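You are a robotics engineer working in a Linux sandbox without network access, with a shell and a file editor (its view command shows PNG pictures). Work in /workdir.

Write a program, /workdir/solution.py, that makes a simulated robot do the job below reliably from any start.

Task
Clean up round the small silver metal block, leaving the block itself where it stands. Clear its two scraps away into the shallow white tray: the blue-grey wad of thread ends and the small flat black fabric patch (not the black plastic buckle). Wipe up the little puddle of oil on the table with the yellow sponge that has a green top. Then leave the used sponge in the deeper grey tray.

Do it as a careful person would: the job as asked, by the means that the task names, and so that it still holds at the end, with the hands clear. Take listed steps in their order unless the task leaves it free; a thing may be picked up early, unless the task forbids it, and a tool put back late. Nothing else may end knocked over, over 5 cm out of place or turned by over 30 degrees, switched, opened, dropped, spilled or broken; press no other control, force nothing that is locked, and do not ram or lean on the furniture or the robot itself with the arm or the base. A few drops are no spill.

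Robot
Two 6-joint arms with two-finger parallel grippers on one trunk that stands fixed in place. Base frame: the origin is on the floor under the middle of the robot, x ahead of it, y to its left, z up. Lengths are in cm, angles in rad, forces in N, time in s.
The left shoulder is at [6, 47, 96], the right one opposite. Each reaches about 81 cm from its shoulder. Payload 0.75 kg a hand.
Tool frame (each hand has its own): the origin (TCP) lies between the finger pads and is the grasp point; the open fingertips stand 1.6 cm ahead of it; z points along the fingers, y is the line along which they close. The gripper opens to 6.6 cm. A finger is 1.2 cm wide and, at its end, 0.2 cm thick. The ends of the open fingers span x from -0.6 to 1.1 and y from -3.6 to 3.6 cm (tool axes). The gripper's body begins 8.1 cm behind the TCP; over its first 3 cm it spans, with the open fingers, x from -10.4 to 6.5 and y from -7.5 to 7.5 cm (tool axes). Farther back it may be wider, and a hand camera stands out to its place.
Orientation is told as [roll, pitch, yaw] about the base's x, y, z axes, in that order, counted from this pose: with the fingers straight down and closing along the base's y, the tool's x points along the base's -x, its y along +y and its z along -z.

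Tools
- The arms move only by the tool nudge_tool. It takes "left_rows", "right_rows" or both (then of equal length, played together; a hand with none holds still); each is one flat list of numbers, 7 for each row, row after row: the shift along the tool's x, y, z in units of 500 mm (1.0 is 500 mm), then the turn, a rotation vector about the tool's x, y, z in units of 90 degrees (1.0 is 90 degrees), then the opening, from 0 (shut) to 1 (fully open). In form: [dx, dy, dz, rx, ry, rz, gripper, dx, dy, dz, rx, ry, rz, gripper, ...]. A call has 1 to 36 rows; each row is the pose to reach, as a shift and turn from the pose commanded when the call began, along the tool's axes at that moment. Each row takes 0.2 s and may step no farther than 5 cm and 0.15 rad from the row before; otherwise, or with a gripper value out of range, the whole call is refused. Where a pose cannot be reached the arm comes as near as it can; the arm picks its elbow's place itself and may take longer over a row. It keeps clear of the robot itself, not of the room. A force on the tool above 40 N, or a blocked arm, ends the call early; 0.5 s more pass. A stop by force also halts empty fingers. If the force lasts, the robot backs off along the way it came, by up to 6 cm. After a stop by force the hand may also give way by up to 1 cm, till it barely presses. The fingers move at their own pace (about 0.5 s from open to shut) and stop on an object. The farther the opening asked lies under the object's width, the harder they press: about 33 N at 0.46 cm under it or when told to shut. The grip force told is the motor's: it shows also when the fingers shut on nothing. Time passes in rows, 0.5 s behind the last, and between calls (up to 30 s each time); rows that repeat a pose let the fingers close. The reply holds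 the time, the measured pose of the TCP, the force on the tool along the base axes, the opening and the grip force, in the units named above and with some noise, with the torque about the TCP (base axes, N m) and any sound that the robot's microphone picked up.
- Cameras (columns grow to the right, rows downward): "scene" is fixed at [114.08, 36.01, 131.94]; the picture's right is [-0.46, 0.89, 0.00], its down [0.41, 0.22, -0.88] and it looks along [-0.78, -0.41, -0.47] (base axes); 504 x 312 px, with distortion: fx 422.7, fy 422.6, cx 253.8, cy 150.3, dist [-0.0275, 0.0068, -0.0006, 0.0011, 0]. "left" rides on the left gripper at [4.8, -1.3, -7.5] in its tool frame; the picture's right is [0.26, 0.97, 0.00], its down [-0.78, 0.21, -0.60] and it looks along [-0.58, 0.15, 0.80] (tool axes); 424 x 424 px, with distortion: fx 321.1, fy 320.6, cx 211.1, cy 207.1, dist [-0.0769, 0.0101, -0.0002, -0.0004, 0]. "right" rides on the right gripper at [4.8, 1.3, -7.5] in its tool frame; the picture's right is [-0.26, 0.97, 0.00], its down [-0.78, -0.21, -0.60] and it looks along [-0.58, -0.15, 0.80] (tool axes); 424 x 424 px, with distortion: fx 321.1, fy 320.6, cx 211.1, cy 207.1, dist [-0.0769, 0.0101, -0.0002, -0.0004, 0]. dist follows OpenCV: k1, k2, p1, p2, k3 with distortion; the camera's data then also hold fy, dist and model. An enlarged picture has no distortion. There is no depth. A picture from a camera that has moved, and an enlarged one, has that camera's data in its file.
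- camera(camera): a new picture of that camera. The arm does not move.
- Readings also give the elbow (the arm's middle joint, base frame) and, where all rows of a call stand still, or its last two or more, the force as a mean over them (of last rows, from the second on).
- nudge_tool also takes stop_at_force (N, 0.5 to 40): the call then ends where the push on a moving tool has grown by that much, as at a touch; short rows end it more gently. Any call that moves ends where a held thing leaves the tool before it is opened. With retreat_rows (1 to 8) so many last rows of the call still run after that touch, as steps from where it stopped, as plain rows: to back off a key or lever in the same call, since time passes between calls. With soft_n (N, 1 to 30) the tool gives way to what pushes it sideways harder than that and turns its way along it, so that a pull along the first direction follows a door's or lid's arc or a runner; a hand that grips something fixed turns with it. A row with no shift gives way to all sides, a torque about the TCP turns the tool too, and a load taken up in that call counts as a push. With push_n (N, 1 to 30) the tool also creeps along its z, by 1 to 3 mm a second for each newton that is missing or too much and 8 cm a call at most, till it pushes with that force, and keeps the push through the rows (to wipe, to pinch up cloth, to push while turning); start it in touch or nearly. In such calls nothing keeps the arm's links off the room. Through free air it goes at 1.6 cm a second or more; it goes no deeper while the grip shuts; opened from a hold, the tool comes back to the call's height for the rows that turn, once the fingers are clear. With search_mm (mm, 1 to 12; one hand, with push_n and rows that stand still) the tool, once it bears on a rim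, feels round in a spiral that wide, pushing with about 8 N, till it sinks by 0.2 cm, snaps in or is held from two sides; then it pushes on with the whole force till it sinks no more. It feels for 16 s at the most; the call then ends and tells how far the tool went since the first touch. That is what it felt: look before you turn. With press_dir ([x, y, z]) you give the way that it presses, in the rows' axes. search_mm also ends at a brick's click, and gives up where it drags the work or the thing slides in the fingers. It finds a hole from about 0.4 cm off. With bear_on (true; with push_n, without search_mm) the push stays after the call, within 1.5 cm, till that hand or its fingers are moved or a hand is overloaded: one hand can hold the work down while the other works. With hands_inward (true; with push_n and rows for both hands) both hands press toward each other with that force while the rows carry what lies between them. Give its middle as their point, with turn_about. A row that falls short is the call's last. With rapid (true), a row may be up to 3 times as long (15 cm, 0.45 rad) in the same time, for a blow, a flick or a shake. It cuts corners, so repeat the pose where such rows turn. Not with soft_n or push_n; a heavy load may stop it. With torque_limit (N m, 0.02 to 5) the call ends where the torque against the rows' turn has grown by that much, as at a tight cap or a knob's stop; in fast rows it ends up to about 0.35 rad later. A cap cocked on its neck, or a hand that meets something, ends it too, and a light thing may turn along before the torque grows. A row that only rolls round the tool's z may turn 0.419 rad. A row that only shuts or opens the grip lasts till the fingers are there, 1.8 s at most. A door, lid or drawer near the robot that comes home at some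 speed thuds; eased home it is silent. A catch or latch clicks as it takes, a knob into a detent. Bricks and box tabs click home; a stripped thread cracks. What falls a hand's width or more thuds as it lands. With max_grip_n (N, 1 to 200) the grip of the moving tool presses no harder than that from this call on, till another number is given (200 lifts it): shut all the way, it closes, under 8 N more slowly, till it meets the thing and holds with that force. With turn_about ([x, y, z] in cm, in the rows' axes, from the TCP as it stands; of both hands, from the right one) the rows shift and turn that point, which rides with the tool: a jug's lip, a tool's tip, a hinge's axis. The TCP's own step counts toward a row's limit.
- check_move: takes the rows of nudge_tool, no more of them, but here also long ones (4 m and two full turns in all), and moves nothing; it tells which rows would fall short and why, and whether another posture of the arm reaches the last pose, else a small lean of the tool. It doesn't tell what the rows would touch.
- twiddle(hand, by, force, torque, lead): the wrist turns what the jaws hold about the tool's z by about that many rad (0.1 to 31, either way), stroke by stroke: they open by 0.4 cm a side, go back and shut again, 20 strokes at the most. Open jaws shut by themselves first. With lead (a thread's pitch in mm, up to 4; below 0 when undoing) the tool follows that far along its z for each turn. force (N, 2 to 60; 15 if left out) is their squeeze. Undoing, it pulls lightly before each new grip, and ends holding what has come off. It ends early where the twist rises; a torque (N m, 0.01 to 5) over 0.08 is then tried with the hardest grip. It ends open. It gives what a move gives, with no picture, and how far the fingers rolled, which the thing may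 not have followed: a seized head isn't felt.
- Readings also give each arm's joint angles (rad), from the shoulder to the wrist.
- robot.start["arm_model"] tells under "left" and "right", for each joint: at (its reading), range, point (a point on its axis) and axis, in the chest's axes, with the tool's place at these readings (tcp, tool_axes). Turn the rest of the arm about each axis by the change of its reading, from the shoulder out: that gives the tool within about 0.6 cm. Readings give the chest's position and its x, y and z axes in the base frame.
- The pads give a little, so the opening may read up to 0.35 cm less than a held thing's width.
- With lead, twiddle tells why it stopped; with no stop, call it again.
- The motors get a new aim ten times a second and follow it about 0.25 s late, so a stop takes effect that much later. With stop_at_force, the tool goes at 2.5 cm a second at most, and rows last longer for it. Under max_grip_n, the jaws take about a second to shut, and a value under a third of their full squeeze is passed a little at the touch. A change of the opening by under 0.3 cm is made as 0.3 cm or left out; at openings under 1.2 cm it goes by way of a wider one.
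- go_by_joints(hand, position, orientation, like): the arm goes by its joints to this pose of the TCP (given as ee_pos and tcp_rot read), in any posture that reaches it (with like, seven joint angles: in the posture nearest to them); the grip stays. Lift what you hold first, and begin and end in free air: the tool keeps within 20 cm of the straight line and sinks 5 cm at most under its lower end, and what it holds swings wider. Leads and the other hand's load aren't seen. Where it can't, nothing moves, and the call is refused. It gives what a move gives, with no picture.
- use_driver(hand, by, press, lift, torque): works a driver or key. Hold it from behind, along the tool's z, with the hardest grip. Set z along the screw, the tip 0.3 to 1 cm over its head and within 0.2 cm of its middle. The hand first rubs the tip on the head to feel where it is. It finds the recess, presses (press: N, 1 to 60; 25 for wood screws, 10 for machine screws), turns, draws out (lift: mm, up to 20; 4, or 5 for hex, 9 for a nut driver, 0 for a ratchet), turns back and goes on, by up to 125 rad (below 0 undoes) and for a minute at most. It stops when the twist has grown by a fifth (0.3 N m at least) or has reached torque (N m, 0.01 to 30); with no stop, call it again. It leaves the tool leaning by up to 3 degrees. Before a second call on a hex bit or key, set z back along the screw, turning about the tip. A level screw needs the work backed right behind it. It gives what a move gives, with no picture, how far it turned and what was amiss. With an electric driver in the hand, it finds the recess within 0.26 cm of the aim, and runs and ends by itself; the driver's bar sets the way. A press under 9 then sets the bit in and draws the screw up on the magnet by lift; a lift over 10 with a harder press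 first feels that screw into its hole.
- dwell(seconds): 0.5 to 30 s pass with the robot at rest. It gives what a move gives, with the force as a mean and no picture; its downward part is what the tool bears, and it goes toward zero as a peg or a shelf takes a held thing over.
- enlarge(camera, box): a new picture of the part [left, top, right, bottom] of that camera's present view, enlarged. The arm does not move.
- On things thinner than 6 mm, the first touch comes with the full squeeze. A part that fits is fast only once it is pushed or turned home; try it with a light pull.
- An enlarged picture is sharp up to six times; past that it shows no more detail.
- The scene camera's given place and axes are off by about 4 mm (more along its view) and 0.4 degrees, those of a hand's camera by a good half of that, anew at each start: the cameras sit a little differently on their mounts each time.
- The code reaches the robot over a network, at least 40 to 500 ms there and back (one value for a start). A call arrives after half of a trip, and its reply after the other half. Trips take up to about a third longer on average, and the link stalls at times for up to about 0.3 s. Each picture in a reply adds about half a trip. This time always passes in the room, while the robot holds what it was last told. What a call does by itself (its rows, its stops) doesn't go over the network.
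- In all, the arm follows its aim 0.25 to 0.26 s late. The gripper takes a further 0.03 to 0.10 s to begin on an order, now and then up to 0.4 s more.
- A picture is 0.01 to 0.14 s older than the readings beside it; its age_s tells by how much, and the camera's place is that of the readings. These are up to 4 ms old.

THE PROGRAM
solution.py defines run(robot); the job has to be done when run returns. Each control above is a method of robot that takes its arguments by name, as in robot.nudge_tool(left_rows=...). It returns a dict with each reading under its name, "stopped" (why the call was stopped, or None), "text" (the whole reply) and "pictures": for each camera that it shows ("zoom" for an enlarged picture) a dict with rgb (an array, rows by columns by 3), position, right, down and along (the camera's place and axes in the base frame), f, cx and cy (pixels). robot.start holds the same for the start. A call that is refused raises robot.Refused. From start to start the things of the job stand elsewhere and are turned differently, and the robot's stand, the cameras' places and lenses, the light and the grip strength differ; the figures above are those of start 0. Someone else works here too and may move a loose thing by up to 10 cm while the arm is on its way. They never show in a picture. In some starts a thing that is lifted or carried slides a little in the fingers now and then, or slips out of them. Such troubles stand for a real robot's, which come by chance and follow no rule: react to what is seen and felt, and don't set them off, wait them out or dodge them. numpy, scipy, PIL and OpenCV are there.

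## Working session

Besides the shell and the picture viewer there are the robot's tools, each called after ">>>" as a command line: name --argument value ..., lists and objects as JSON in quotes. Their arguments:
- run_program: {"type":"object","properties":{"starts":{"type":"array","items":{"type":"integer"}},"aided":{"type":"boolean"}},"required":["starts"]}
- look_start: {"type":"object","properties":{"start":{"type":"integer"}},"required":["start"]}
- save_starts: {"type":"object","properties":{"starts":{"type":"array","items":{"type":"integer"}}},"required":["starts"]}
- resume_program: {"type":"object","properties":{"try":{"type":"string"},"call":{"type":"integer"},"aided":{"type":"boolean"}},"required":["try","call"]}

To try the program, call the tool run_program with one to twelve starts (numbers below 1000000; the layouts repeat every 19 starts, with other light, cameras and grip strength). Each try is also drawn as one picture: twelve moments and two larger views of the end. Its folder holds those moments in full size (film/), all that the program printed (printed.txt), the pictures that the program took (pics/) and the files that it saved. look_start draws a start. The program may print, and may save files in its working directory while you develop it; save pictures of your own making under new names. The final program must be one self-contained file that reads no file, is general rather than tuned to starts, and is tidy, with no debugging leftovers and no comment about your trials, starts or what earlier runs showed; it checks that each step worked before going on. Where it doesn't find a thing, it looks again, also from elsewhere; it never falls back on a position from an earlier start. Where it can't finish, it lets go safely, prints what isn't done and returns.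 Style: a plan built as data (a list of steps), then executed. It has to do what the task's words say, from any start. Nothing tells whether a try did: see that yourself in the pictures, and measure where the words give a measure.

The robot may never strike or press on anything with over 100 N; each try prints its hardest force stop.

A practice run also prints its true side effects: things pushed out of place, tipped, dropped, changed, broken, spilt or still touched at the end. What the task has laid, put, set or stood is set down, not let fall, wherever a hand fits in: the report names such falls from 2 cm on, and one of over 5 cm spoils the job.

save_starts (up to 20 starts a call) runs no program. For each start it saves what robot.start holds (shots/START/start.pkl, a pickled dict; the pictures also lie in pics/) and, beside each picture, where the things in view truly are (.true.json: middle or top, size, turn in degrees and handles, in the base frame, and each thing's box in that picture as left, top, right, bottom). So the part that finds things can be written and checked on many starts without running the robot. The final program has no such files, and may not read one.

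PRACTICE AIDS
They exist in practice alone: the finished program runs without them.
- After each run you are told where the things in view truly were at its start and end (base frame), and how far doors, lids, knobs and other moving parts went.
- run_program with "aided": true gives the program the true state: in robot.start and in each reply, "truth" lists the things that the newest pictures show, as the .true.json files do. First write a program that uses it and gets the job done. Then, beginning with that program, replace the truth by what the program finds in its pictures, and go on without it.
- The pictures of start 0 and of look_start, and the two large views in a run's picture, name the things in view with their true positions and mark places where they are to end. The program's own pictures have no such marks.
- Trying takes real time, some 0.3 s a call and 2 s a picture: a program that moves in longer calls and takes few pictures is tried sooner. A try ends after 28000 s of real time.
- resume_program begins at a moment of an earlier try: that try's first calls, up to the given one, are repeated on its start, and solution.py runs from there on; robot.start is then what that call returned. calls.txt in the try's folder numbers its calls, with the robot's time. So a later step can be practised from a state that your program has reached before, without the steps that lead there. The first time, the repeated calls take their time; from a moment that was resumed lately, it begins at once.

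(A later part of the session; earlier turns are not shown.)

```bash
cd /workdir && cut -c1-170 runs/011_start0/dbg.txt | sed -n '/pick sponge/,$p' | grep -v ' look ' | head -190
```

```text
## pick sponge cost 1.05 right turn 0 tilt 35
20 t27 r 17 [ 36.75 -11.28  91.94]   F8 w 6.6 0.1 st 0.56 T[44.1, -2.9, 81.6]yt 
22 t28 r 5 [40.63 -7.08 87.16] err [-0.08 -0.01  0.21] F15 w 6.6 0.0 st 0.66 T[44.1, -2.9, 81.6]yt 
24 t31 r 7 [44.64 -2.81 86.31] err [0.09 0.14 0.26] F21 w 6.6 0.0 st 0.39 T[44.1, -2.9, 81.6]yt 
## straddle
26 t32 r 4 [44.05 -2.33 86.87] err [0.11 0.01 0.08] F20 w 6.6 0.1 st 0.19 T[44.1, -2.9, 81.6]yt 
27 t34 r 4 [44.01 -2.21 85.79] err [0.07 0.14 0.12] F7 w 6.6 0.1 st 0.28 T[44.1, -2.9, 81.6]yt 
28 t35 r 3 [43.92 -2.29 85.26] err [-0.02  0.06 -0.03] F6 w 6.6 0.0 st 0.31 T[44.1, -2.9, 81.6]yt 
29 t36 r 4 [44.32 -2.74 85.15] err [-0.06  0.02 -0.13] F13 w 6.6 0.1 st 0.30 T[44.1, -2.9, 81.6]yt 
30 t39 r 8 [45.13 -3.25 84.41] err [0.04 0.16 0.17] F7 w 6.6 0.2 st 0.51 T[44.5, -3.3, 81.6]yt 
31 t40 r 4 [45.12 -3.42 83.13] err [ 0.03 -0.01 -0.08] F8 w 6.6 0.0 st 0.60 T[44.6, -3.5, 81.6]yt 
32 t41 r 2 [45.1  -3.48 82.79] err [ 0.   -0.07 -0.15] F7 w 6.6 0.2 st 0.60 T[44.6, -3.5, 81.6]yt 
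33 t44 r 3 [45.11 -3.53 82.74]   F5 w 4.9 5.6 st 0.60 T[44.6, -3.5, 81.6]yt 
## carry [44.    3.   80.    1.05]
34 t45 r 4 [45.1  -3.5  84.57] err [-0.    0.04 -0.16] F10 w 4.75 5.6 st 0.52 T[44.6, -3.5, 83.3]yt 
35 t47 r 5 [44.16  2.72 85.09] err [ 0.25 -0.12  0.36] F23 w 4.75 5.4 st 0.19 T[43.8, 2.7, 83.7]yt 
## put [44.    3.   80.    1.05]
36 t48 r 3 [43.89  2.95 84.01] err [-0.02  0.11  0.07] F8 w 4.75 5.5 st 0.23 T[43.5, 2.9, 82.6]yt 
37 t49 r 4 [43.81  2.97 82.96] err [-0.1   0.13  0.15] F9 w 4.77 6.0 st 0.29 T[43.4, 2.9, 81.7]yt 
38 t50 r 2 [43.83  2.92 82.85] err [-0.08  0.08  0.11] F8 w 4.77 6.0 st 0.30 T[43.4, 2.9, 81.6]yt 
39 t52 r 3 [43.79  2.91 83.32] err [-0.03 -0.01 -0.33] F10 w 4.75 4.9 st 0.25 T[43.4, 2.8, 82.0]yt 
40 t52 r 2 [43.82  2.99 83.76] err [-0.01  0.08  0.11] F23 w 4.75 6.1 st 0.25 T[43.4, 2.9, 82.4]yt 
41 t54 r 3 [43.86  2.97 83.89]   F22 w 6.55 0.1 st 0.26 T[43.5, 3.0, 81.6]yt 
42 t55 r 3 [43.88  3.   83.97]   F12 w 5.44 2.3 st 0.26 T[43.5, 3.0, 81.7]yt 
43 t56 r 2 [43.97  2.84 84.43] err [ 0.14 -0.08 -0.02] F10 w 5.44 2.3 st 0.21 T[43.6, 2.8, 82.0]yt 
44 t58 r 3 [44.02  2.9  84.56]   F13 w 6.6 0.1 st 0.21 T[43.6, 2.9, 81.6]yt 
45 t59 r 3 [44.03  2.89 84.74]   F6 w 5.26 1.6 st 0.21 T[43.6, 2.9, 81.7]yt 
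46 t60 r 2 [43.82  2.88 84.91] err [-0.   -0.04 -0.34] F9 w 5.26 1.0 st 0.17 T[43.3, 2.8, 81.8]yt 
47 t61 r 2 [43.84  2.97 85.46] err [0.01 0.05 0.21] F22 w 5.26 1.5 st 0.18 T[43.4, 3.0, 82.4]yt 
48 t63 r 3 [43.84  2.94 85.48]   F13 w 6.55 0.1 st 0.17 T[43.6, 3.1, 81.6]yt 
49 t64 r 3 [43.8   2.97 85.52]   F10 w 5.35 0.0 st 0.17 T[43.6, 3.1, 81.6]yt 
50 t66 r 3 [43.75  3.02 85.54]   F17 w 6.55 0.0 st 0.16 T[43.6, 3.1, 81.6]yt 
51 t67 r 3 [43.89  2.87 86.44] err [-0.02  0.03 -0.2 ] F10 w 6.55 0.1 st 0.08 T[43.6, 3.1, 81.6]yt 
52 t73 r 27 [ 24.02 -28.92 107.7 ]   F14 w 6.55 0.1 st 0.00 T[43.6, 3.1, 81.6]yt 
53 adopt sponge True spong 0.79/1.00/1.0 x3 [43.97  3.1  79.99  0.95] T[43.6, 3.1, 81.6]yt
## pick sponge cost 0.21 left turn 180 tilt 40
54 t81 l 32 [50.54 11.69 92.41]   F33 w 6.6 0.0 st 0.70 T[43.6, 3.1, 81.6]yt 
56 t83 l 5 [47.27  7.76 86.52] err [ 0.02  0.06 -0.41] F14 w 6.6 0.0 st 0.28 T[43.6, 3.1, 81.6]yt 
58 t85 l 7 [44.01  3.43 85.74] err [-0.07  0.2  -0.29] F29 w 6.6 0.0 st 0.21 T[43.6, 3.1, 81.6]yt 
## straddle
60 t86 l 4 [43.38  3.7  86.78] err [ 0.01 -0.04  0.  ] F27 w 6.6 0.0 st 0.00 T[43.6, 3.1, 81.6]yt 
61 t88 l 4 [43.27  3.7  85.85] err [-0.11 -0.05  0.27] F8 w 6.6 0.0 st 0.00 T[43.6, 3.1, 81.6]yt 
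62 t89 l 3 [43.14  3.72 84.97] err [-0.23 -0.03 -0.31] F23 w 6.6 0.1 st 0.00 T[43.6, 3.1, 81.6]yt 
63 t91 l 4 [43.71  3.33 85.22] err [-0.16 -0.07 -0.05] F23 w 6.6 0.1 st 0.00 T[43.6, 3.1, 81.6]yt 
64 t93 l 9 [44.69  2.79 84.46] err [ 0.03 -0.06  0.23] F31 w 6.6 0.0 st 0.32 T[44.2, 2.8, 81.6]yt 
65 t94 l 4 [44.62  2.88 83.05] err [-0.03  0.04 -0.21] F11 w 6.6 0.1 st 0.31 T[44.3, 2.8, 81.6]yt 
66 t97 l 3 [44.61  2.87 83.03]   F11 w 4.69 5.8 st 0.31 T[44.2, 2.8, 81.6]yt 
## carry [44.   -3.   80.    1.57]
67 t98 l 4 [44.49  3.07 84.47] err [-0.1   0.2  -0.57] F26 w 4.42 5.7 st 0.31 T[44.1, 3.0, 82.8]yt 
68 t100 l 2 [44.51  2.92 85.01] err [-0.08  0.05 -0.03] F16 w 4.42 6.0 st 0.31 T[44.1, 2.8, 83.3]yt 
69 t102 l 8 [44.02 -2.72 85.01] err [ 0.02  0.12 -0.02] F22 w 4.42 5.5 st 0.00 T[43.6, -2.9, 83.3]yt 
## put [44.   -3.   80.    1.57]
70 t103 l 2 [44.05 -2.84 84.48] err [ 0.05 -0.    0.25] F5 w 4.42 5.0 st 0.00 T[43.6, -3.0, 82.8]yt 
71 t104 l 4 [44.06 -2.97 83.43] err [ 0.06 -0.13  0.14] F5 w 4.42 5.7 st 0.00 T[43.6, -3.1, 81.8]yt 
72 t105 l 2 [43.98 -2.93 83.23] err [-0.02 -0.09  0.19] F9 w 4.42 5.9 st 0.00 T[43.6, -3.1, 81.7]yt 
73 t106 l 3 [44.01 -2.88 83.94] err [ 0.02  0.05 -0.09] F10 w 4.42 5.6 st 0.00 T[43.6, -3.0, 82.3]yt 
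74 t108 l 3 [44.   -2.98 84.1 ]   F9 w 6.6 0.0 st 0.00 T[43.7, -3.2, 81.7]yt 
75 t110 l 3 [44.02 -3.09 84.51]   F10 w 5.24 2.5 st 0.00 T[43.6, -3.3, 81.9]yt 
76 t110 l 2 [43.91 -2.75 84.33] err [-0.07  0.18 -0.5 ] F27 w 5.24 1.8 st 0.00 T[43.5, -2.9, 81.7]yt 
77 t112 l 2 [43.98 -2.85 84.73] err [-0.    0.09 -0.1 ] F10 w 5.24 2.0 st 0.00 T[43.6, -3.0, 82.1]yt 
78 t113 l 3 [43.95 -2.92 84.84]   F8 w 6.6 0.1 st 0.00 T[43.7, -3.0, 81.6]yt 
79 t114 l 3 [44.02 -2.96 85.02]   F1 w 5.42 0.5 st 0.00 T[43.7, -3.1, 81.7]yt 
80 t116 l 3 [44.   -2.99 85.09]   F6 w 6.6 0.1 st 0.00 T[43.7, -3.1, 81.6]yt 
81 t117 l 4 [43.85 -2.8  86.1 ] err [-0.15  0.05 -0.53] F9 w 6.6 0.1 st 0.00 T[43.7, -3.1, 81.6]yt 
82 t118 l 2 [43.94 -2.87 86.63] err [-0.06 -0.03 -0.  ] F9 w 6.6 0.0 st 0.00 T[43.7, -3.1, 81.6]yt 
83 t124 l 28 [ 24.02  29.   107.8 ]   F13 w 6.6 0.0 st 0.00 T[43.7, -3.1, 81.6]yt 
84 adopt sponge True spong 0.81/0.99/1.0 x1 [44.08 -3.12 80.   -4.68] T[43.7, -3.1, 81.6]yt
## pick sponge cost 0.50 right turn 0 tilt 25
85 t130 r 21 [ 44.39 -13.81  92.01]   F18 w 6.55 0.1 st 0.00 T[43.7, -3.1, 81.6]yt 
87 t132 r 5 [44.48 -8.44 87.13] err [0.12 0.03 0.21] F21 w 6.55 0.0 st 0.00 T[43.7, -3.1, 81.6]yt 
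89 t134 r 7 [44.34 -2.84 86.14] err [0.15 0.1  0.12] F24 w 6.55 0.1 st 0.00 T[43.7, -3.1, 81.6]yt 
## straddle
91 t136 r 4 [43.35 -2.92 86.65] err [ 0.01  0.02 -0.12] F23 w 6.55 0.2 st 0.00 T[43.7, -3.1, 81.6]yt 
92 t138 r 4 [43.29 -2.88 85.61] err [-0.05  0.05  0.17] F6 w 6.55 0.1 st 0.00 T[43.7, -3.1, 81.6]yt 
93 t138 r 2 [43.27 -2.9  85.26] err [-0.06  0.04 -0.01] F6 w 6.55 0.0 st 0.00 T[43.7, -3.1, 81.6]yt 
94 t140 r 4 [43.88 -2.93 85.16] err [-0.06 -0.01 -0.11] F21 w 6.55 0.1 st 0.00 T[43.7, -3.1, 81.6]yt 
95 t142 r 8 [44.94 -2.84 84.39] err [0.03 0.04 0.16] F25 w 6.55 0.3 st 0.00 T[44.3, -3.1, 81.6]yt 
96 t144 r 4 [44.99 -2.84 83.53] err [0.09 0.04 0.35] F8 w 6.57 0.0 st 0.00 T[44.3, -3.1, 81.6]yt 
97 t145 r 3 [44.81 -3.04 82.56] err [-0.09 -0.16 -0.37] F8 w 6.55 0.4 st 0.00 T[44.3, -3.2, 81.6]yt 
98 t147 r 3 [44.78 -3.04 82.52]   F7 w 4.86 5.6 st 0.00 T[44.3, -3.2, 81.6]yt 
## carry [44.    0.   80.    1.57]
99 t149 r 4 [44.82 -3.07 84.46] err [ 0.06 -0.02 -0.05] F10 w 4.72 5.7 st 0.00 T[44.3, -3.2, 83.5]yt 
100 t150 r 3 [44.   -0.26 84.55] err [-0.   -0.16  0.04] F26 w 4.72 5.1 st 0.00 T[43.5, -0.4, 83.6]yt 
## put [44.    0.   80.    1.57]
101 t151 r 2 [44.05 -0.08 83.86] err [0.05 0.02 0.05] F24 w 4.72 5.8 st 0.00 T[43.5, -0.2, 82.9]yt 
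102 t152 r 4 [44.02  0.06 82.82] err [0.02 0.17 0.16] F10 w 4.72 5.9 st 0.00 T[43.5, -0.1, 81.8]yt 
103 t153 r 2 [43.96  0.01 82.57] err [-0.04  0.11 -0.04] F10 w 4.72 6.3 st 0.00 T[43.5, -0.1, 81.6]yt 
104 t154 r 3 [44.04  0.1  83.08] err [ 0.08  0.08 -0.29] F10 w 4.72 5.8 st 0.00 T[43.5, -0.1, 82.1]yt 
105 t156 r 3 [44.05  0.1  83.16]   F10 w 6.6 0.1 st 0.00 T[43.5, 0.0, 81.6]yt 
106 t158 r 3 [44.06  0.12 83.17]   F9 w 5.33 3.7 st 0.00 T[43.5, 0.0, 81.6]yt stopped in row 2 (right hand): the held thing left the tool; the commanded pose is now the m
!! put the right arm was stopped: stopped in row 2 (right hand): the held thing left the tool; the commanded pose is now the measured one
## free_hands
## carry [44.21 -2.97 80.01 -4.68]
107 t159 r 3 [43.95  0.06 83.92] err [-0.12 -0.07 -0.6 ] F9 w 5.33 3.7 st 0.00 T[43.4, 0.0, 82.3]yt 
108 t160 r 2 [44.16 -0.02 84.51] err [ 0.09 -0.15 -0.  ] F9 w 5.33 3.5 st 0.00 T[43.6, -0.1, 82.9]yt 
109 t161 r 3 [44.1  -3.12 84.36] err [-0.11 -0.05 -0.15] F27 w 5.33 3.0 st 0.00 T[43.6, -3.2, 82.8]yt 
## put [44.21 -2.97 80.01 -4.68]
110 t162 r 2 [44.25 -3.04 84.05] err [0.04 0.03 0.22] F8 w 5.33 3.3 st 0.00 T[43.7, -3.1, 82.4]yt 
111 t164 r 4 [44.34 -3.05 83.13] err [0.13 0.02 0.28] F8 w 5.33 3.6 st 0.00 T[43.8, -3.2, 81.6]yt 
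112 t165 r 3 [44.3  -3.06 82.89] err [0.09 0.01 0.26] F8 w 5.33 3.7 st 0.00 T[43.8, -3.2, 81.6]yt 
113 t166 r 2 [44.24 -3.06 82.77] err [0.03 0.01 0.14] F9 w 5.33 3.8 st 0.00 T[43.8, -3.2, 81.6]yt 
114 t167 r 3 [44.25 -2.97 83.65] err [0.01 0.09 0.08] F9 w 5.33 3.4 st 0.00 T[43.7, -3.1, 82.1]yt 
115 t169 r 3 [44.26 -2.97 83.75]   F4 w 6.6 0.1 st 0.00 T[43.7, -3.0, 81.6]yt 
116 t170 r 3 [44.27 -2.95 83.76]   F8 w 5.29 3.2 st 0.00 T[43.7, -3.0, 81.6]yt 
117 t171 r 2 [44.36 -3.   84.66] err [0.12 0.06 0.29] F21 w 5.28 3.0 st 0.00 T[43.8, -3.0, 82.4]yt 
118 t172 r 3 [44.32 -3.07 84.66]   F14 w 6.58 0.1 st 0.00 T[43.9, -2.8, 81.6]yt 
119 t174 r 3 [44.31 -3.02 84.8 ]   F4 w 5.54 1.4 st 0.00 T[43.8, -2.8, 81.7]yt 
120 t175 r 2 [44.24 -3.   85.12] err [-0.    0.07 -0.05] F11 w 5.29 1.2 st 0.00 T[43.7, -2.8, 81.9]yt 
121 t177 r 3 [44.24 -3.02 85.14]   F3 w 6.58 0.1 st 0.00 T[43.7, -2.7, 81.6]yt 
122 t179 r 3 [44.24 -3.02 85.14]   F1 w 5.42 0.3 st 0.00 T[43.7, -2.7, 81.6]yt 
123 t181 r 3 [44.23 -3.02 85.13]   F3 w 6.6 0.0 st 0.00 T[43.7, -2.7, 81.6]yt 
124 t182 r 4 [44.3  -2.98 86.76] err [0.09 0.09 0.03] F9 w 6.6 0.0 st 0.00 T[43.7, -2.7, 81.6]yt 
125 t188 r 27 [ 24.11 -29.   107.79]   F14 w 6.6 0.1 st 0.00 T[43.7, -2.7, 81.6]yt 
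126 adopt sponge True spong 0.81/0.99/1.0 x1 [44.21 -2.64 80.    1.58] T[43.7, -2.7, 81.6]yt
## look_round
127 adopt sponge True spong 0.83/0.99/1.0 x1 [44.21 -2.65 79.99  1.58] T[43.7, -2.7, 81.6]yt
130 adopt block True block 0.30/0.90/0.8 0.32/0.91/0.8 0.15/0.31/0.7 0.20/0.40/0.8 0.24/0.49/0.7 x1 [62.72 -8.85 80.    0.  ] 
131 adopt white tray True white 0.85/1.00/1.0 x0 [ 57.28 -31.62  80.     1.74] T[56.6, -31.6, 80.9]y99.0t0
135 adopt grey tray True grey  0.41/0.85/0.9 0.46/0.83/0.9 0.30/0.40/0.9 0.27/0.83/0.9 0.27/0.84/0.9 0.45/0.83/0.9 0.33/0.42/0.9 x1 [47.35 25.1  79.98  0.28] T[47.0, 24.8
138 adopt wad True wad 0.51/0.80/1.0 0.50/0.80/1.0 0.39/0.80/1.0 0.34/0.80/1.0 0.35/0.70/1.0 x15 [65.65 -8.63 82.19  3.14] T[64.8, -9.0, 83.7]y0.0t0
139 adopt patch True patch 0.77/1.00/0.7 x0 [59.19 -8.85 82.22  0.  ] T[58.5, -9.0, 82.5]y0.0t0
## pick sponge cost 0.38 left turn 180 tilt 30
140 t200 l 22 [44.27  8.11 91.86]   F20 w 6.6 0.2 st 0.00 T[43.7, -2.7, 81.6]yt 
142 t202 l 5 [44.11  2.94 87.09] err [0.01 0.05 0.17] F21 w 6.6 0.0 st 0.00 T[43.7, -2.7, 81.6]yt 
144 t204 l 7 [44.35 -2.57 86.2 ] err [0.18 0.04 0.19] F28 w 6.6 0.0 st 0.01 T[43.7, -2.7, 81.6]yt 
## straddle
146 t206 l 4 [43.28 -2.66 86.49] err [-0.01 -0.03 -0.27] F27 w 6.6 0.0 st 0.00 T[43.7, -2.7, 81.6]yt 
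147 t207 l 4 [43.31 -2.68 85.62] err [ 0.03 -0.04  0.34] F8 w 6.6 0.0 st 0.05 T[43.7, -2.7, 81.6]yt 
148 t208 l 2 [43.24 -2.6  85.15] err [-0.04  0.03 -0.1 ] F13 w 6.6 0.1 st 0.05 T[43.7, -2.7, 81.6]yt 
149 t209 l 4 [43.77 -2.73 85.14] err [-0.11 -0.11 -0.12] F24 w 6.6 0.0 st 0.03 T[43.7, -2.7, 81.6]yt 
150 t212 l 9 [44.78 -2.7  84.39] err [-0.08 -0.09  0.18] F28 w 6.6 0.0 st 0.05 T[44.3, -2.6, 81.6]yt 
151 t213 l 4 [44.92 -2.64 83.38] err [ 0.07 -0.03  0.19] F9 w 6.6 0.0 st 0.04 T[44.4, -2.6, 81.6]yt 
152 t214 l 2 [44.91 -2.49 82.53] err [ 0.05  0.12 -0.38] F9 w 6.6 0.0 st 0.03 T[44.5, -2.6, 81.6]yt 
153 t217 l 3 [44.78 -2.5  82.44]   F6 w 4.89 4.7 st 0.02 T[44.4, -2.6, 81.6]yt 
## carry [47.    3.   80.    1.57]
154 t218 l 4 [44.94 -2.36 84.  ] err [ 0.19  0.15 -0.47] F9 w 4.75 5.1 st 0.04 T[44.5, -2.4, 83.0]yt 
155 t219 l 2 [44.61 -2.31 84.23] err [-0.14  0.2  -0.24] F9 w 4.75 5.5 st 0.04 T[44.2, -2.4, 83.3]yt 
156 t220 l 4 [47.07  2.82 84.86] err [ 0.07 -0.31  0.38] F28 w 4.75 5.4 st 0.00 T[46.7, 2.7, 83.9]yt 
## put [47.    3.   80.    1.57]
157 t222 l 3 [46.95  3.03 84.09] err [-0.05 -0.09  0.25] F5 w 4.75 5.3 st 0.00 T[46.6, 3.0, 83.1]yt 
158 t223 l 4 [47.07  3.09 83.04] err [ 0.07 -0.03  0.16] F8 w 4.75 5.4 st 0.00 T[46.7, 3.0, 82.1]yt 
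159 t224 l 2 [47.02  3.2  82.66] err [0.02 0.08 0.02] F8 w 4.75 5.3 st 0.00 T[46.6, 3.1, 81.7]yt 
160 t225 l 3 [46.99  3.2  83.47] err [-0.03 -0.01  0.01] F10 w 4.75 5.0 st 0.00 T[46.6, 3.1, 82.5]yt 
161 t227 l 3 [46.99  3.2  83.65]   F9 w 6.55 0.0 st 0.00 T[46.6, 2.8, 81.7]yt 
162 t228 l 3 [47.14  3.14 83.83]   F3 w 5.43 2.8 st 0.00 T[46.7, 2.8, 81.7]yt 
163 t229 l 2 [46.9   3.32 83.94] err [-0.12  0.11 -0.32] F9 w 5.43 2.9 st 0.00 T[46.5, 3.0, 81.8]yt 
164 t230 l 2 [47.12  3.33 84.2 ] err [ 0.1   0.13 -0.06] F8 w 5.43 2.4 st 0.00 T[46.7, 3.0, 82.1]yt 
165 t232 l 3 [47.19  3.24 84.46]   F11 w 6.6 0.0 st 0.00 T[46.7, 3.0, 81.6]yt 
166 t234 l 3 [47.29  3.18 84.69]   F14 w 5.52 0.6 st 0.00 T[46.9, 3.0, 81.7]yt 
167 t235 l 3 [47.3   3.18 84.74]   F14 w 6.57 0.0 st 0.00 T[46.9, 2.9, 81.6]yt 
168 t236 l 4 [46.89  3.34 86.33] err [-0.11  0.22 -0.46] F10 w 6.57 0.0 st 0.00 T[46.9, 3.0, 81.6]yt 
169 t237 l 2 [47.03  3.09 86.88] err [ 0.03 -0.03  0.09] F8 w 6.57 0.2 st 0.00 T[46.9, 3.0, 81.6]yt 
170 t244 l 28 [ 23.81  28.95 107.69]   F15 w 6.57 0.1 st 0.00 T[46.9, 3.0, 81.6]yt 
171 adopt sponge True spong 0.85/1.00/1.0 x1 [47.36  3.03 80.   -4.69] T[46.9, 3.0, 81.6]yt
## pick sponge cost 2.82 right turn 0 tilt 25
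172 t250 r 25 [47.8  -7.79 92.28]   F23 w 6.6 0.1 st 0.00 T[46.9, 3.0, 81.6]yt 
174 t252 r 5 [47.78 -2.23 87.22] err [0.22 0.11 0.3 ] F27 w 6.6 0.0 st 0.21 T[46.9, 3.0, 81.6]yt 
176 t254 r 7 [47.55  3.2  86.08] err [0.12 0.02 0.06] F38 w 6.6 0.1 st 1.05 T[46.9, 3.0, 81.6]yt 
## straddle
178 t256 r 4 [46.4   3.03 86.1 ] err [-0.21 -0.19 -0.67] F13 w 6.6 0.1 st 0.27 T[46.7, 2.9, 81.6]yt 
179 t257 r 2 [46.65  3.38 87.03] err [0.04 0.15 0.26] F31 w 6.6 0.0 st 0.26 T[46.7, 2.9, 81.6]yt 
180 t258 r 4 [46.63  3.34 86.26] err [0.02 0.12 0.42] F6 w 6.6 0.1 st 0.25 T[46.7, 2.9, 81.6]yt 
181 t260 r 3 [46.7   3.25 85.38] err [0.1  0.03 0.11] F5 w 6.6 0.0 st 0.24 T[46.7, 2.9, 81.6]yt 
182 t261 r 3 [47.14  3.34 85.61] err [-0.06  0.1   0.34] F23 w 6.6 0.1 st 0.30 T[46.9, 2.8, 81.7]yt 
183 t264 r 10 [48.2   3.41 83.35] err [ 0.02  0.14 -0.87] F12 w 6.6 0.1 st 1.48 T[48.2, 3.2, 82.0]yt 
184 t264 r 2 [48.5   3.26 84.92] err [ 0.32 -0.    1.99] F17 w 6.6 0.0 st 1.07 T[47.4, 2.3, 81.9]yt 
185 t270 r 3 [48.44  3.36 85.13]   F3 w 1.84 5.7 st 1.07 T[48.8, 2.8, 82.3]yt 
## carry [44.    0.   80.    1.57]
!! carry the right arm cannot follow a straight way there
## free_hands
## carry [47.48  3.18 80.01 -4.68]
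!! carry the right arm cannot follow a straight way there
!! free_hands the right arm cannot follow a straight way there
## free_hands
## carry [47.48  3.18 80.01 -4.68]
!! carry the right arm cannot follow a straight way there
!! free_hands the right arm cannot follow a straight way there
Traceback (most recent call last):
  File "solution.py", line 1548, in run
    try: _run(Logged(robot))
         ~~~~^^^^^^^^^^^^^^^
  File "solution.py", line 1462, in run
    job.free_hands()
    ~~~~~~~~~~~~~~^^
  File "solution.py", line 1538, in g
    try: out = f(s, *a)
               ~^^^^^^^
  File "solution.py", line 1434, in free_hands
    self.carry(self.world[self.hold.name])
    ~~~~~~~~~~^^^^^^^^^^^^^^^^^^^^^^^^^^^^
```

```bash
cd /workdir && cut -c1-170 runs/011_start11/dbg.txt | awk '/## pick/{print} /## put/{f=1} /adopt/{if(f)print; f=0} f{print}' | head -190
```

```text
## pick sponge cost 0.80 right turn 0 tilt 35
## put [44.    3.   80.    1.57]
36 t50 r 2 [44.07  3.06 84.78] err [0.07 0.14 0.26] F16 w 3.65 6.7 st 0.00 T[44.0, 2.9, 83.0]yt 
37 t52 r 4 [44.03  2.93 83.66] err [0.03 0.01 0.08] F5 w 3.6 7.2 st 0.00 T[44.0, 2.8, 81.9]yt 
38 t53 r 2 [44.06  3.   83.45] err [0.06 0.08 0.13] F6 w 3.62 8.3 st 0.00 T[44.0, 2.9, 81.8]yt 
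39 t54 r 3 [44.15  3.03 84.48] err [0.09 0.02 0.23] F13 w 3.6 7.7 st 0.00 T[44.1, 2.9, 82.7]yt 
40 t56 r 3 [44.19  3.01 84.53]   F8 w 6.6 0.0 st 0.00 T[44.2, 3.1, 81.6]yt 
41 t57 r 3 [44.19  3.04 84.64]   F2 w 5.45 0.9 st 0.00 T[44.2, 3.2, 81.7]yt 
42 t58 r 3 [44.21  3.04 84.68]   F15 w 6.6 0.1 st 0.00 T[44.2, 3.2, 81.6]yt 
43 t59 r 4 [43.99  2.95 86.49] err [-0.01  0.03 -0.16] F9 w 6.6 0.0 st 0.00 T[44.2, 3.2, 81.6]yt 
44 t66 r 29 [ 23.96 -29.01 107.79]   F13 w 6.6 0.1 st 0.00 T[44.2, 3.2, 81.6]yt 
45 adopt sponge True spong 0.91/1.00/1.0 x3 [44.21  3.2  79.99  1.54] T[44.2, 3.2, 81.6]yt
## pick sponge cost 0.12 left turn 180 tilt 40
## put [44.    3.   80.    1.57]
63 t93 l 2 [44.05  2.74 84.52] err [ 0.05 -0.23  0.33] F9 w 3.85 7.2 st 0.00 T[43.9, 2.6, 83.0]yt 
64 t94 l 4 [43.88  2.99 83.33] err [-0.12  0.02  0.01] F6 w 3.85 7.8 st 0.00 T[43.7, 2.8, 81.8]yt 
65 t95 l 2 [43.98  2.84 83.1 ] err [-0.02 -0.13  0.11] F12 w 3.85 7.7 st 0.00 T[43.8, 2.7, 81.7]yt 
66 t96 l 3 [43.9   2.88 83.58] err [-0.07  0.04 -0.32] F9 w 3.85 7.1 st 0.00 T[43.7, 2.7, 82.1]yt 
67 t97 l 2 [44.    2.79 84.02] err [ 0.02 -0.05  0.12] F9 w 3.85 7.4 st 0.00 T[43.8, 2.6, 82.5]yt 
68 t98 l 3 [44.03  2.82 84.12]   F8 w 6.6 0.0 st 0.00 T[43.8, 2.4, 81.6]yt 
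69 t100 l 3 [44.08  2.82 84.31]   F6 w 5.45 2.2 st 0.00 T[43.9, 2.4, 81.7]yt 
70 t101 l 2 [44.02  2.84 84.52] err [ 0.04 -0.01 -0.18] F20 w 5.45 1.8 st 0.00 T[43.9, 2.5, 81.9]yt 
71 t102 l 3 [43.92  2.83 84.52]   F16 w 6.55 0.1 st 0.00 T[43.9, 2.5, 81.6]yt 
72 t103 l 3 [43.94  2.87 84.62]   F19 w 5.4 1.5 st 0.00 T[43.8, 2.5, 81.6]yt 
73 t104 l 3 [44.03  2.73 85.45] err [ 0.06 -0.11 -0.05] F10 w 5.4 1.2 st 0.00 T[43.9, 2.3, 82.4]yt 
74 t106 l 3 [44.13  2.7  85.62]   F8 w 6.6 0.2 st 0.00 T[44.1, 2.1, 81.6]yt 
75 t107 l 3 [44.14  2.67 85.67]   F9 w 5.4 0.1 st 0.00 T[44.1, 2.1, 81.6]yt 
76 t109 l 3 [44.14  2.65 85.75]   F8 w 6.6 0.0 st 0.00 T[44.1, 2.1, 81.6]yt 
77 t110 l 3 [44.05  2.92 86.58] err [ 0.05 -0.05 -0.05] F22 w 6.6 0.0 st 0.00 T[44.1, 2.1, 81.6]yt 
78 t115 l 25 [ 23.95  28.92 107.76]   F16 w 6.6 0.0 st 0.00 T[44.1, 2.1, 81.6]yt 
79 adopt sponge True spong 0.91/1.00/1.0 x3 [44.3   2.08 80.   -4.73] T[44.1, 2.1, 81.6]yt
## pick sponge cost 0.12 right turn 0 tilt 40
## put [44.    0.   80.    1.57]
96 t142 r 3 [44.01  0.02 84.32] err [ 0.01 -0.01  0.14] F7 w 3.8 7.2 st 0.00 T[43.9, 0.2, 82.7]yt 
97 t143 r 4 [44.1   0.05 83.25] err [0.1  0.02 0.13] F11 w 3.8 7.6 st 0.00 T[44.0, 0.2, 81.8]yt 
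98 t144 r 2 [44.15  0.1  83.2 ] err [0.15 0.07 0.22] F7 w 3.8 7.6 st 0.00 T[44.0, 0.2, 81.7]yt 
99 t145 r 2 [44.13  0.07 83.14] err [0.13 0.04 0.16] F7 w 3.8 7.8 st 0.00 T[44.0, 0.2, 81.7]yt 
100 t146 r 3 [44.29  0.22 84.1 ] err [0.16 0.14 0.16] F9 w 3.8 7.4 st 0.00 T[44.2, 0.4, 82.5]yt 
101 t148 r 3 [44.33  0.2  84.22]   F7 w 6.6 0.0 st 0.00 T[44.2, 0.6, 81.7]yt 
102 t149 r 3 [44.37  0.23 84.37]   F3 w 5.45 1.3 st 0.00 T[44.3, 0.6, 81.7]yt 
103 t150 r 2 [44.35  0.15 84.65] err [ 0.22  0.08 -0.09] F21 w 5.45 1.4 st 0.00 T[44.3, 0.5, 81.9]yt 
104 t151 r 3 [44.33  0.1  84.69]   F20 w 6.6 0.0 st 0.00 T[44.1, 0.5, 81.6]yt 
105 t153 r 3 [44.28  0.08 84.74]   F12 w 5.45 0.9 st 0.00 T[44.2, 0.5, 81.6]yt 
106 t154 r 3 [44.3   0.01 84.75]   F10 w 6.6 0.0 st 0.00 T[44.2, 0.5, 81.6]yt 
107 t155 r 4 [44.16  0.16 86.61] err [ 0.16  0.13 -0.03] F9 w 6.6 0.0 st 0.00 T[44.2, 0.5, 81.6]yt 
108 t161 r 27 [ 23.99 -29.04 107.7 ]   F11 w 6.6 0.0 st 0.00 T[44.2, 0.5, 81.6]yt 
109 adopt sponge True spong 0.93/1.00/1.0 x2 [44.29  0.41 79.99  1.62] T[44.2, 0.5, 81.6]yt
## pick sponge cost 0.13 left turn 180 tilt 40
## put [47.    0.   80.    1.57]
127 t189 l 3 [47.04 -0.14 84.32] err [ 0.04 -0.05  0.1 ] F7 w 4.15 6.2 st 0.00 T[47.0, -0.3, 82.8]yt 
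128 t191 l 4 [47.04 -0.1  83.25] err [ 0.04 -0.02  0.13] F5 w 3.9 7.4 st 0.00 T[47.0, -0.2, 81.8]yt 
129 t192 l 2 [47.04 -0.09 83.1 ] err [ 0.04 -0.    0.08] F23 w 3.9 7.9 st 0.00 T[46.9, -0.2, 81.7]yt 
130 t193 l 3 [47.14 -0.05 83.66] err [ 0.1   0.04 -0.24] F8 w 3.8 7.2 st 0.00 T[47.1, -0.2, 82.1]yt 
131 t195 l 3 [47.09 -0.05 83.74]   F8 w 6.6 0.0 st 0.00 T[47.1, -0.3, 81.6]yt 
132 t196 l 3 [47.08 -0.19 83.91]   F7 w 5.47 2.1 st 0.00 T[47.0, -0.4, 81.7]yt 
133 t197 l 3 [47.12 -0.05 84.53] err [ 0.08  0.04 -0.17] F18 w 5.47 2.4 st 0.00 T[47.0, -0.3, 82.3]yt 
134 t198 l 3 [47.11 -0.05 84.58]   F13 w 6.58 0.0 st 0.00 T[47.0, -0.4, 81.6]yt 
135 t200 l 3 [47.12 -0.06 84.69]   F12 w 5.4 1.3 st 0.00 T[47.0, -0.4, 81.6]yt 
136 t201 l 3 [46.99 -0.01 85.13] err [-0.05  0.08 -0.37] F10 w 5.4 0.8 st 0.00 T[46.9, -0.3, 82.0]yt 
137 t202 l 2 [46.93  0.05 85.37] err [-0.11  0.13 -0.13] F10 w 5.4 1.2 st 0.00 T[46.8, -0.2, 82.3]yt 
138 t203 l 3 [46.97  0.02 85.52]   F8 w 6.6 0.1 st 0.00 T[46.8, -0.1, 81.6]yt 
139 t205 l 3 [47.01 -0.03 85.62]   F15 w 5.4 0.1 st 0.00 T[46.8, -0.1, 81.6]yt 
140 t206 l 3 [46.98 -0.13 85.76]   F15 w 6.6 0.0 st 0.00 T[46.8, -0.1, 81.6]yt 
141 t208 l 3 [46.95  0.21 86.28] err [-0.05  0.29 -0.35] F8 w 6.6 0.0 st 0.00 T[46.8, -0.1, 81.6]yt 
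142 t209 l 2 [47.01 -0.06 86.66] err [0.01 0.02 0.03] F7 w 6.6 0.1 st 0.00 T[46.8, -0.1, 81.6]yt 
143 t215 l 29 [ 23.99  29.08 107.98]   F15 w 6.6 0.1 st 0.00 T[46.8, -0.1, 81.6]yt 
144 adopt sponge True spong 0.93/1.00/1.0 x1 [47.01 -0.26 80.   -4.75] T[46.8, -0.1, 81.6]yt
## pick sponge cost 0.12 right turn 0 tilt 50
## put [47.    0.   80.    1.57]
161 t242 r 2 [47.06 -0.01 84.12] err [0.06 0.18 0.11] F11 w 4.0 7.1 st 0.00 T[46.9, 0.3, 82.6]yt 
162 t243 r 4 [47.13 -0.01 83.37] err [0.13 0.17 0.45] F5 w 4.0 7.5 st 0.00 T[47.0, 0.3, 81.8]yt 
163 t244 r 3 [47.15 -0.13 83.11] err [0.15 0.06 0.31] F9 w 4.03 8.2 st 0.00 T[47.0, 0.2, 81.7]yt 
164 t246 r 2 [47.14 -0.13 83.03] err [0.14 0.06 0.23] F7 w 4.03 7.9 st 0.00 T[47.0, 0.2, 81.7]yt 
165 t246 r 2 [47.11 -0.13 82.99] err [0.11 0.06 0.19] F8 w 4.03 7.4 st 0.00 T[47.0, 0.2, 81.7]yt 
166 t248 r 3 [47.05 -0.22 83.58] err [-0.06 -0.09 -0.22] F8 w 4.0 7.2 st 0.00 T[46.9, 0.1, 82.1]yt 
167 t249 r 3 [47.04 -0.18 83.74]   F16 w 6.6 0.0 st 0.00 T[46.9, 0.2, 81.6]yt 
168 t250 r 3 [47.07 -0.14 83.88]   F13 w 5.5 2.3 st 0.00 T[46.9, 0.3, 81.7]yt 
169 t251 r 3 [47.19 -0.03 84.56] err [ 0.09  0.1  -0.04] F9 w 5.47 2.5 st 0.00 T[47.1, 0.4, 82.3]yt 
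170 t253 r 3 [47.24  0.04 84.79]   F8 w 6.58 0.1 st 0.00 T[47.2, 0.5, 81.6]yt 
171 t254 r 3 [47.29  0.09 84.98]   F13 w 5.4 0.6 st 0.00 T[47.1, 0.5, 81.7]yt 
172 t255 r 3 [47.31  0.01 84.97]   F8 w 6.6 0.2 st 0.00 T[47.3, 0.6, 81.6]yt 
173 t257 r 4 [47.04 -0.18 86.54] err [ 0.04  0.01 -0.03] F22 w 6.6 0.1 st 0.00 T[47.3, 0.6, 81.6]yt 
174 t263 r 28 [ 23.8  -29.05 107.85]   F12 w 6.6 0.0 st 0.00 T[47.3, 0.6, 81.6]yt 
175 adopt sponge True spong 0.87/1.00/1.0 x1 [47.44  0.4  80.    1.63] T[47.3, 0.6, 81.6]yt
## pick sponge cost 0.12 left turn 180 tilt 40
## put [47.   -6.   80.    1.83]
192 t290 l 3 [46.88 -6.01 84.03] err [-0.08 -0.16  0.04] F7 w 3.9 7.5 st 0.10 T[46.8, -6.0, 82.5]yt 
193 t291 l 4 [46.97 -6.01 83.06] err [ 0.01 -0.15  0.23] F8 w 3.92 8.0 st 0.16 T[46.8, -6.0, 81.7]yt 
194 t292 l 2 [47.02 -5.83 82.88] err [0.05 0.03 0.08] F9 w 3.95 7.9 st 0.16 T[46.9, -5.9, 81.7]yt 
195 t293 l 3 [46.92 -5.87 83.23] err [-0.09 -0.04 -0.45] F9 w 3.9 6.8 st 0.12 T[46.8, -5.9, 81.8]yt 
196 t294 l 2 [47.03 -5.85 83.33] err [ 0.02 -0.02 -0.35] F19 w 3.9 7.3 st 0.12 T[46.9, -5.8, 81.9]yt 
197 t295 l 2 [47.29 -5.69 83.85] err [0.27 0.14 0.17] F10 w 3.9 6.9 st 0.14 T[47.2, -5.7, 82.4]yt 
198 t297 l 3 [47.3  -5.75 83.97]   F28 w 6.6 0.1 st 0.14 T[47.2, -5.8, 81.6]yt 
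199 t298 l 3 [47.3  -5.74 84.08]   F16 w 5.47 1.8 st 0.14 T[47.2, -5.8, 81.6]yt 
200 t299 l 2 [47.07 -5.88 84.41] err [ 0.06 -0.05 -0.07] F10 w 5.47 1.3 st 0.10 T[47.0, -6.0, 81.9]yt 
201 t300 l 3 [47.07 -5.93 84.65]   F9 w 6.58 0.1 st 0.07 T[46.9, -5.9, 81.6]yt 
202 t302 l 3 [47.17 -6.03 84.88]   F11 w 5.4 0.5 st 0.09 T[47.0, -6.0, 81.7]yt 
203 t303 l 3 [47.17 -6.05 84.96]   F12 w 6.6 0.0 st 0.09 T[47.1, -6.0, 81.6]yt 
204 t304 l 4 [46.88 -5.73 86.25] err [-0.08  0.12 -0.38] F9 w 6.6 0.0 st 0.01 T[47.1, -6.0, 81.6]yt 
205 t305 l 2 [46.97 -5.85 86.54] err [ 0.01  0.   -0.09] F11 w 6.6 0.0 st 0.02 T[47.1, -6.0, 81.6]yt 
206 t312 l 30 [ 24.13  29.09 107.66]   F15 w 6.6 0.1 st 0.00 T[47.1, -6.0, 81.6]yt 
207 adopt sponge True spong 0.88/1.00/1.0 x1 [47.22 -6.2  80.   -4.45] T[47.1, -6.0, 81.6]yt
## pick sponge cost 0.00 right turn 0 tilt 45
## put [44.    3.   80.    1.57]
224 t339 r 3 [44.    2.75 84.28] err [-0.    0.05  0.25] F5 w 4.0 6.8 st 0.00 T[43.8, 3.2, 82.8]yt 
225 t341 r 4 [43.96  2.87 83.25] err [-0.04  0.16  0.17] F5 w 4.0 7.2 st 0.00 T[43.8, 3.2, 81.8]yt 
226 t342 r 2 [44.02  2.84 83.1 ] err [0.02 0.14 0.26] F5 w 4.0 7.1 st 0.00 T[43.8, 3.2, 81.7]yt 
227 t343 r 2 [43.93  2.82 82.89] err [-0.07  0.12  0.06] F13 w 4.03 8.6 st 0.00 T[43.8, 3.2, 81.6]yt 
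228 t344 r 3 [43.91  2.63 83.34] err [-0.02 -0.2  -0.36] F11 w 4.0 7.8 st 0.00 T[43.7, 3.0, 81.8]yt 
229 t345 r 2 [44.03  2.86 83.92] err [0.09 0.03 0.22] F8 w 4.0 7.5 st 0.00 T[43.9, 3.3, 82.4]yt 
230 t346 r 3 [44.06  2.93 84.04]   F7 w 6.6 0.0 st 0.00 T[43.9, 3.5, 81.6]yt 
231 t347 r 3 [44.08  3.   84.27]   F6 w 5.45 2.0 st 0.00 T[43.9, 3.6, 81.7]yt 
232 t349 r 3 [44.01  3.03 84.37]   F6 w 6.55 0.0 st 0.00 T[43.9, 3.6, 81.6]yt 
233 t350 r 3 [44.05  3.04 84.46]   F8 w 5.4 1.4 st 0.00 T[43.8, 3.6, 81.6]yt 
234 t351 r 3 [43.95  2.72 84.81] err [ 0.02 -0.1  -0.49] F23 w 5.4 1.5 st 0.00 T[43.8, 3.2, 81.9]yt 
235 t352 r 2 [43.9   2.63 85.01] err [-0.04 -0.2  -0.29] F9 w 5.4 1.2 st 0.00 T[43.6, 3.1, 82.1]yt 
236 t353 r 3 [43.9   2.76 85.32]   F14 w 6.6 0.1 st 0.00 T[43.7, 3.0, 81.6]yt 
237 t355 r 3 [43.85  2.77 85.37]   F8 w 5.4 0.2 st 0.00 T[43.7, 3.0, 81.6]yt 
238 t356 r 3 [43.86  2.75 85.43]   F7 w 6.6 0.1 st 0.00 T[43.7, 3.0, 81.6]yt 
239 t357 r 3 [43.93  2.64 86.24] err [-0.07 -0.06 -0.37] F8 w 6.6 0.0 st 0.00 T[43.7, 3.0, 81.6]yt 
240 t358 r 2 [43.8   2.71 86.52] err [-0.2   0.01 -0.09] F24 w 6.6 0.1 st 0.00 T[43.7, 3.0, 81.6]yt 
241 t364 r 28 [ 23.95 -29.01 107.67]   F12 w 6.6 0.0 st 0.00 T[43.7, 3.0, 81.6]yt 
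242 adopt sponge True spong 0.91/1.00/1.0 x1 [43.81  2.93 80.    1.49] T[43.7, 3.0, 81.6]yt
## pick sponge cost 0.12 left turn 180 tilt 50
## put [44.    3.   80.    1.57]
259 t390 l 2 [43.71  3.18 84.28] err [-0.29  0.05  0.16] F16 w 4.15 6.9 st 0.00 T[43.6, 3.1, 82.8]yt 
260 t391 l 4 [43.76  3.1  83.15] err [-0.24 -0.03  0.08] F17 w 4.15 7.2 st 0.00 T[43.6, 3.0, 81.8]yt 
261 t392 l 2 [43.95  3.09 82.91] err [-0.05 -0.04 -0.  ] F18 w 4.17 7.4 st 0.00 T[43.8, 3.0, 81.7]yt 
262 t394 l 3 [44.    3.06 83.84] err [ 0.05 -0.03  0.13] F10 w 4.15 7.1 st 0.00 T[43.9, 3.0, 82.4]yt 
263 t395 l 3 [44.03  2.94 84.12]   F9 w 6.55 0.1 st 0.00 T[44.0, 2.7, 81.6]yt 
264 t396 l 3 [44.07  2.9  84.26]   F7 w 5.42 2.0 st 0.00 T[44.0, 2.6, 81.7]yt 
265 t397 l 3 [44.07  2.96 84.25]   F8 w 6.6 0.0 st 0.00 T[44.0, 2.6, 81.6]yt 
266 t399 l 3 [44.09  2.91 84.36]   F3 w 5.45 1.3 st 0.00 T[44.0, 2.6, 81.6]yt 
267 t400 l 3 [43.78  3.29 84.74] err [-0.17  0.2  -0.57] F21 w 5.45 1.8 st 0.00 T[43.7, 3.0, 82.0]yt 
268 t401 l 2 [43.73  3.3  84.94] err [-0.22  0.2  -0.37] F11 w 5.45 1.6 st 0.00 T[43.6, 3.0, 82.1]yt 
269 t402 l 2 [43.93  3.13 85.29] err [-0.02  0.04 -0.03] F8 w 5.45 1.8 st 0.00 T[43.8, 2.8, 82.5]yt 
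270 t403 l 3 [44.05  3.09 85.38]   F9 w 6.55 0.1 st 0.00 T[43.7, 2.5, 81.6]yt 
271 t404 l 3 [44.11  3.09 85.49]   F13 w 5.35 0.0 st 0.00 T[43.7, 2.5, 81.6]yt 
272 t406 l 3 [44.09  3.05 85.57]   F9 w 6.55 0.0 st 0.00 T[43.7, 2.5, 81.6]yt 
273 t407 l 3 [43.92  3.12 86.47] err [-0.08 -0.01 -0.1 ] F12 w 6.55 0.1 st 0.00 T[43.7, 2.5, 81.6]yt 
274 t413 l 25 [ 24.05  29.09 107.78]   F15 w 6.55 0.1 st 0.00 T[43.7, 2.5, 81.6]yt 
275 adopt sponge True spong 0.85/1.00/1.0 x1 [43.87  2.47 80.   -4.76] T[43.7, 2.5, 81.6]yt
## pick sponge cost 1.01 left turn 180 tilt 30
## put [54.99 19.59 80.31  3.94]
294 t446 l 5 [55.03 19.63 84.71] err [-0.08 -0.07  0.27] F8 w 3.55 7.1 st 0.00 T[55.0, 19.4, 83.1]yt 
295 t448 l 4 [54.98 19.92 83.47] err [-0.12  0.21 -0.04] F21 w 3.55 8.4 st 0.00 T[54.9, 19.7, 82.1]yt 
296 t449 l 2 [55.04 19.87 83.4 ] err [-0.07  0.16  0.16] F11 w 3.58 7.3 st 0.00 T[55.0, 19.7, 82.1]yt 
297 t450 l 3 [55.18 19.94 84.24] err [0.15 0.07 0.04] F10 w 3.55 7.4 st 0.00 T[55.2, 19.8, 82.6]yt 
298 t451 l 3 [55.21 19.92 84.28]   F10 w 6.6 0.0 st 0.00 T[55.2, 19.8, 82.0]yt 
299 t453 l 3 [55.24 19.82 84.27]   F18 w 5.5 2.4 st 0.00 T[55.3, 19.7, 82.0]yt 
300 t454 l 3 [55.16 19.84 84.65] err [ 0.12 -0.03 -0.35] F22 w 5.47 2.4 st 0.00 T[55.2, 19.7, 82.3]yt 
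301 t455 l 2 [55.11 19.91 85.05] err [0.07 0.04 0.05] F25 w 5.47 2.1 st 0.00 T[55.2, 19.8, 82.7]yt 
302 t456 l 3 [55.01 19.95 85.11]   F27 w 6.58 0.1 st 0.00 T[55.2, 19.8, 82.0]yt 
303 t458 l 3 [55.   19.95 85.16]   F14 w 5.42 0.7 st 0.00 T[55.1, 19.9, 82.0]yt 
304 t459 l 3 [54.97 19.95 85.2 ]   F11 w 6.6 0.1 st 0.00 T[55.1, 19.9, 82.0]yt 
305 t460 l 4 [55.25 19.51 87.15] err [ 0.15 -0.2   0.21] F10 w 6.6 0.0 st 0.00 T[55.1, 19.9, 82.0]yt 
306 t467 l 29 [ 24.02  29.2  107.71]   F15 w 6.6 0.1 st 0.00 T[55.1, 19.9, 82.0]yt 
307 adopt sponge True spong 0.75/1.00/1.0 x1 [55.34 19.59 80.3  -2.38] T[55.1, 19.9, 82.0]yt
```

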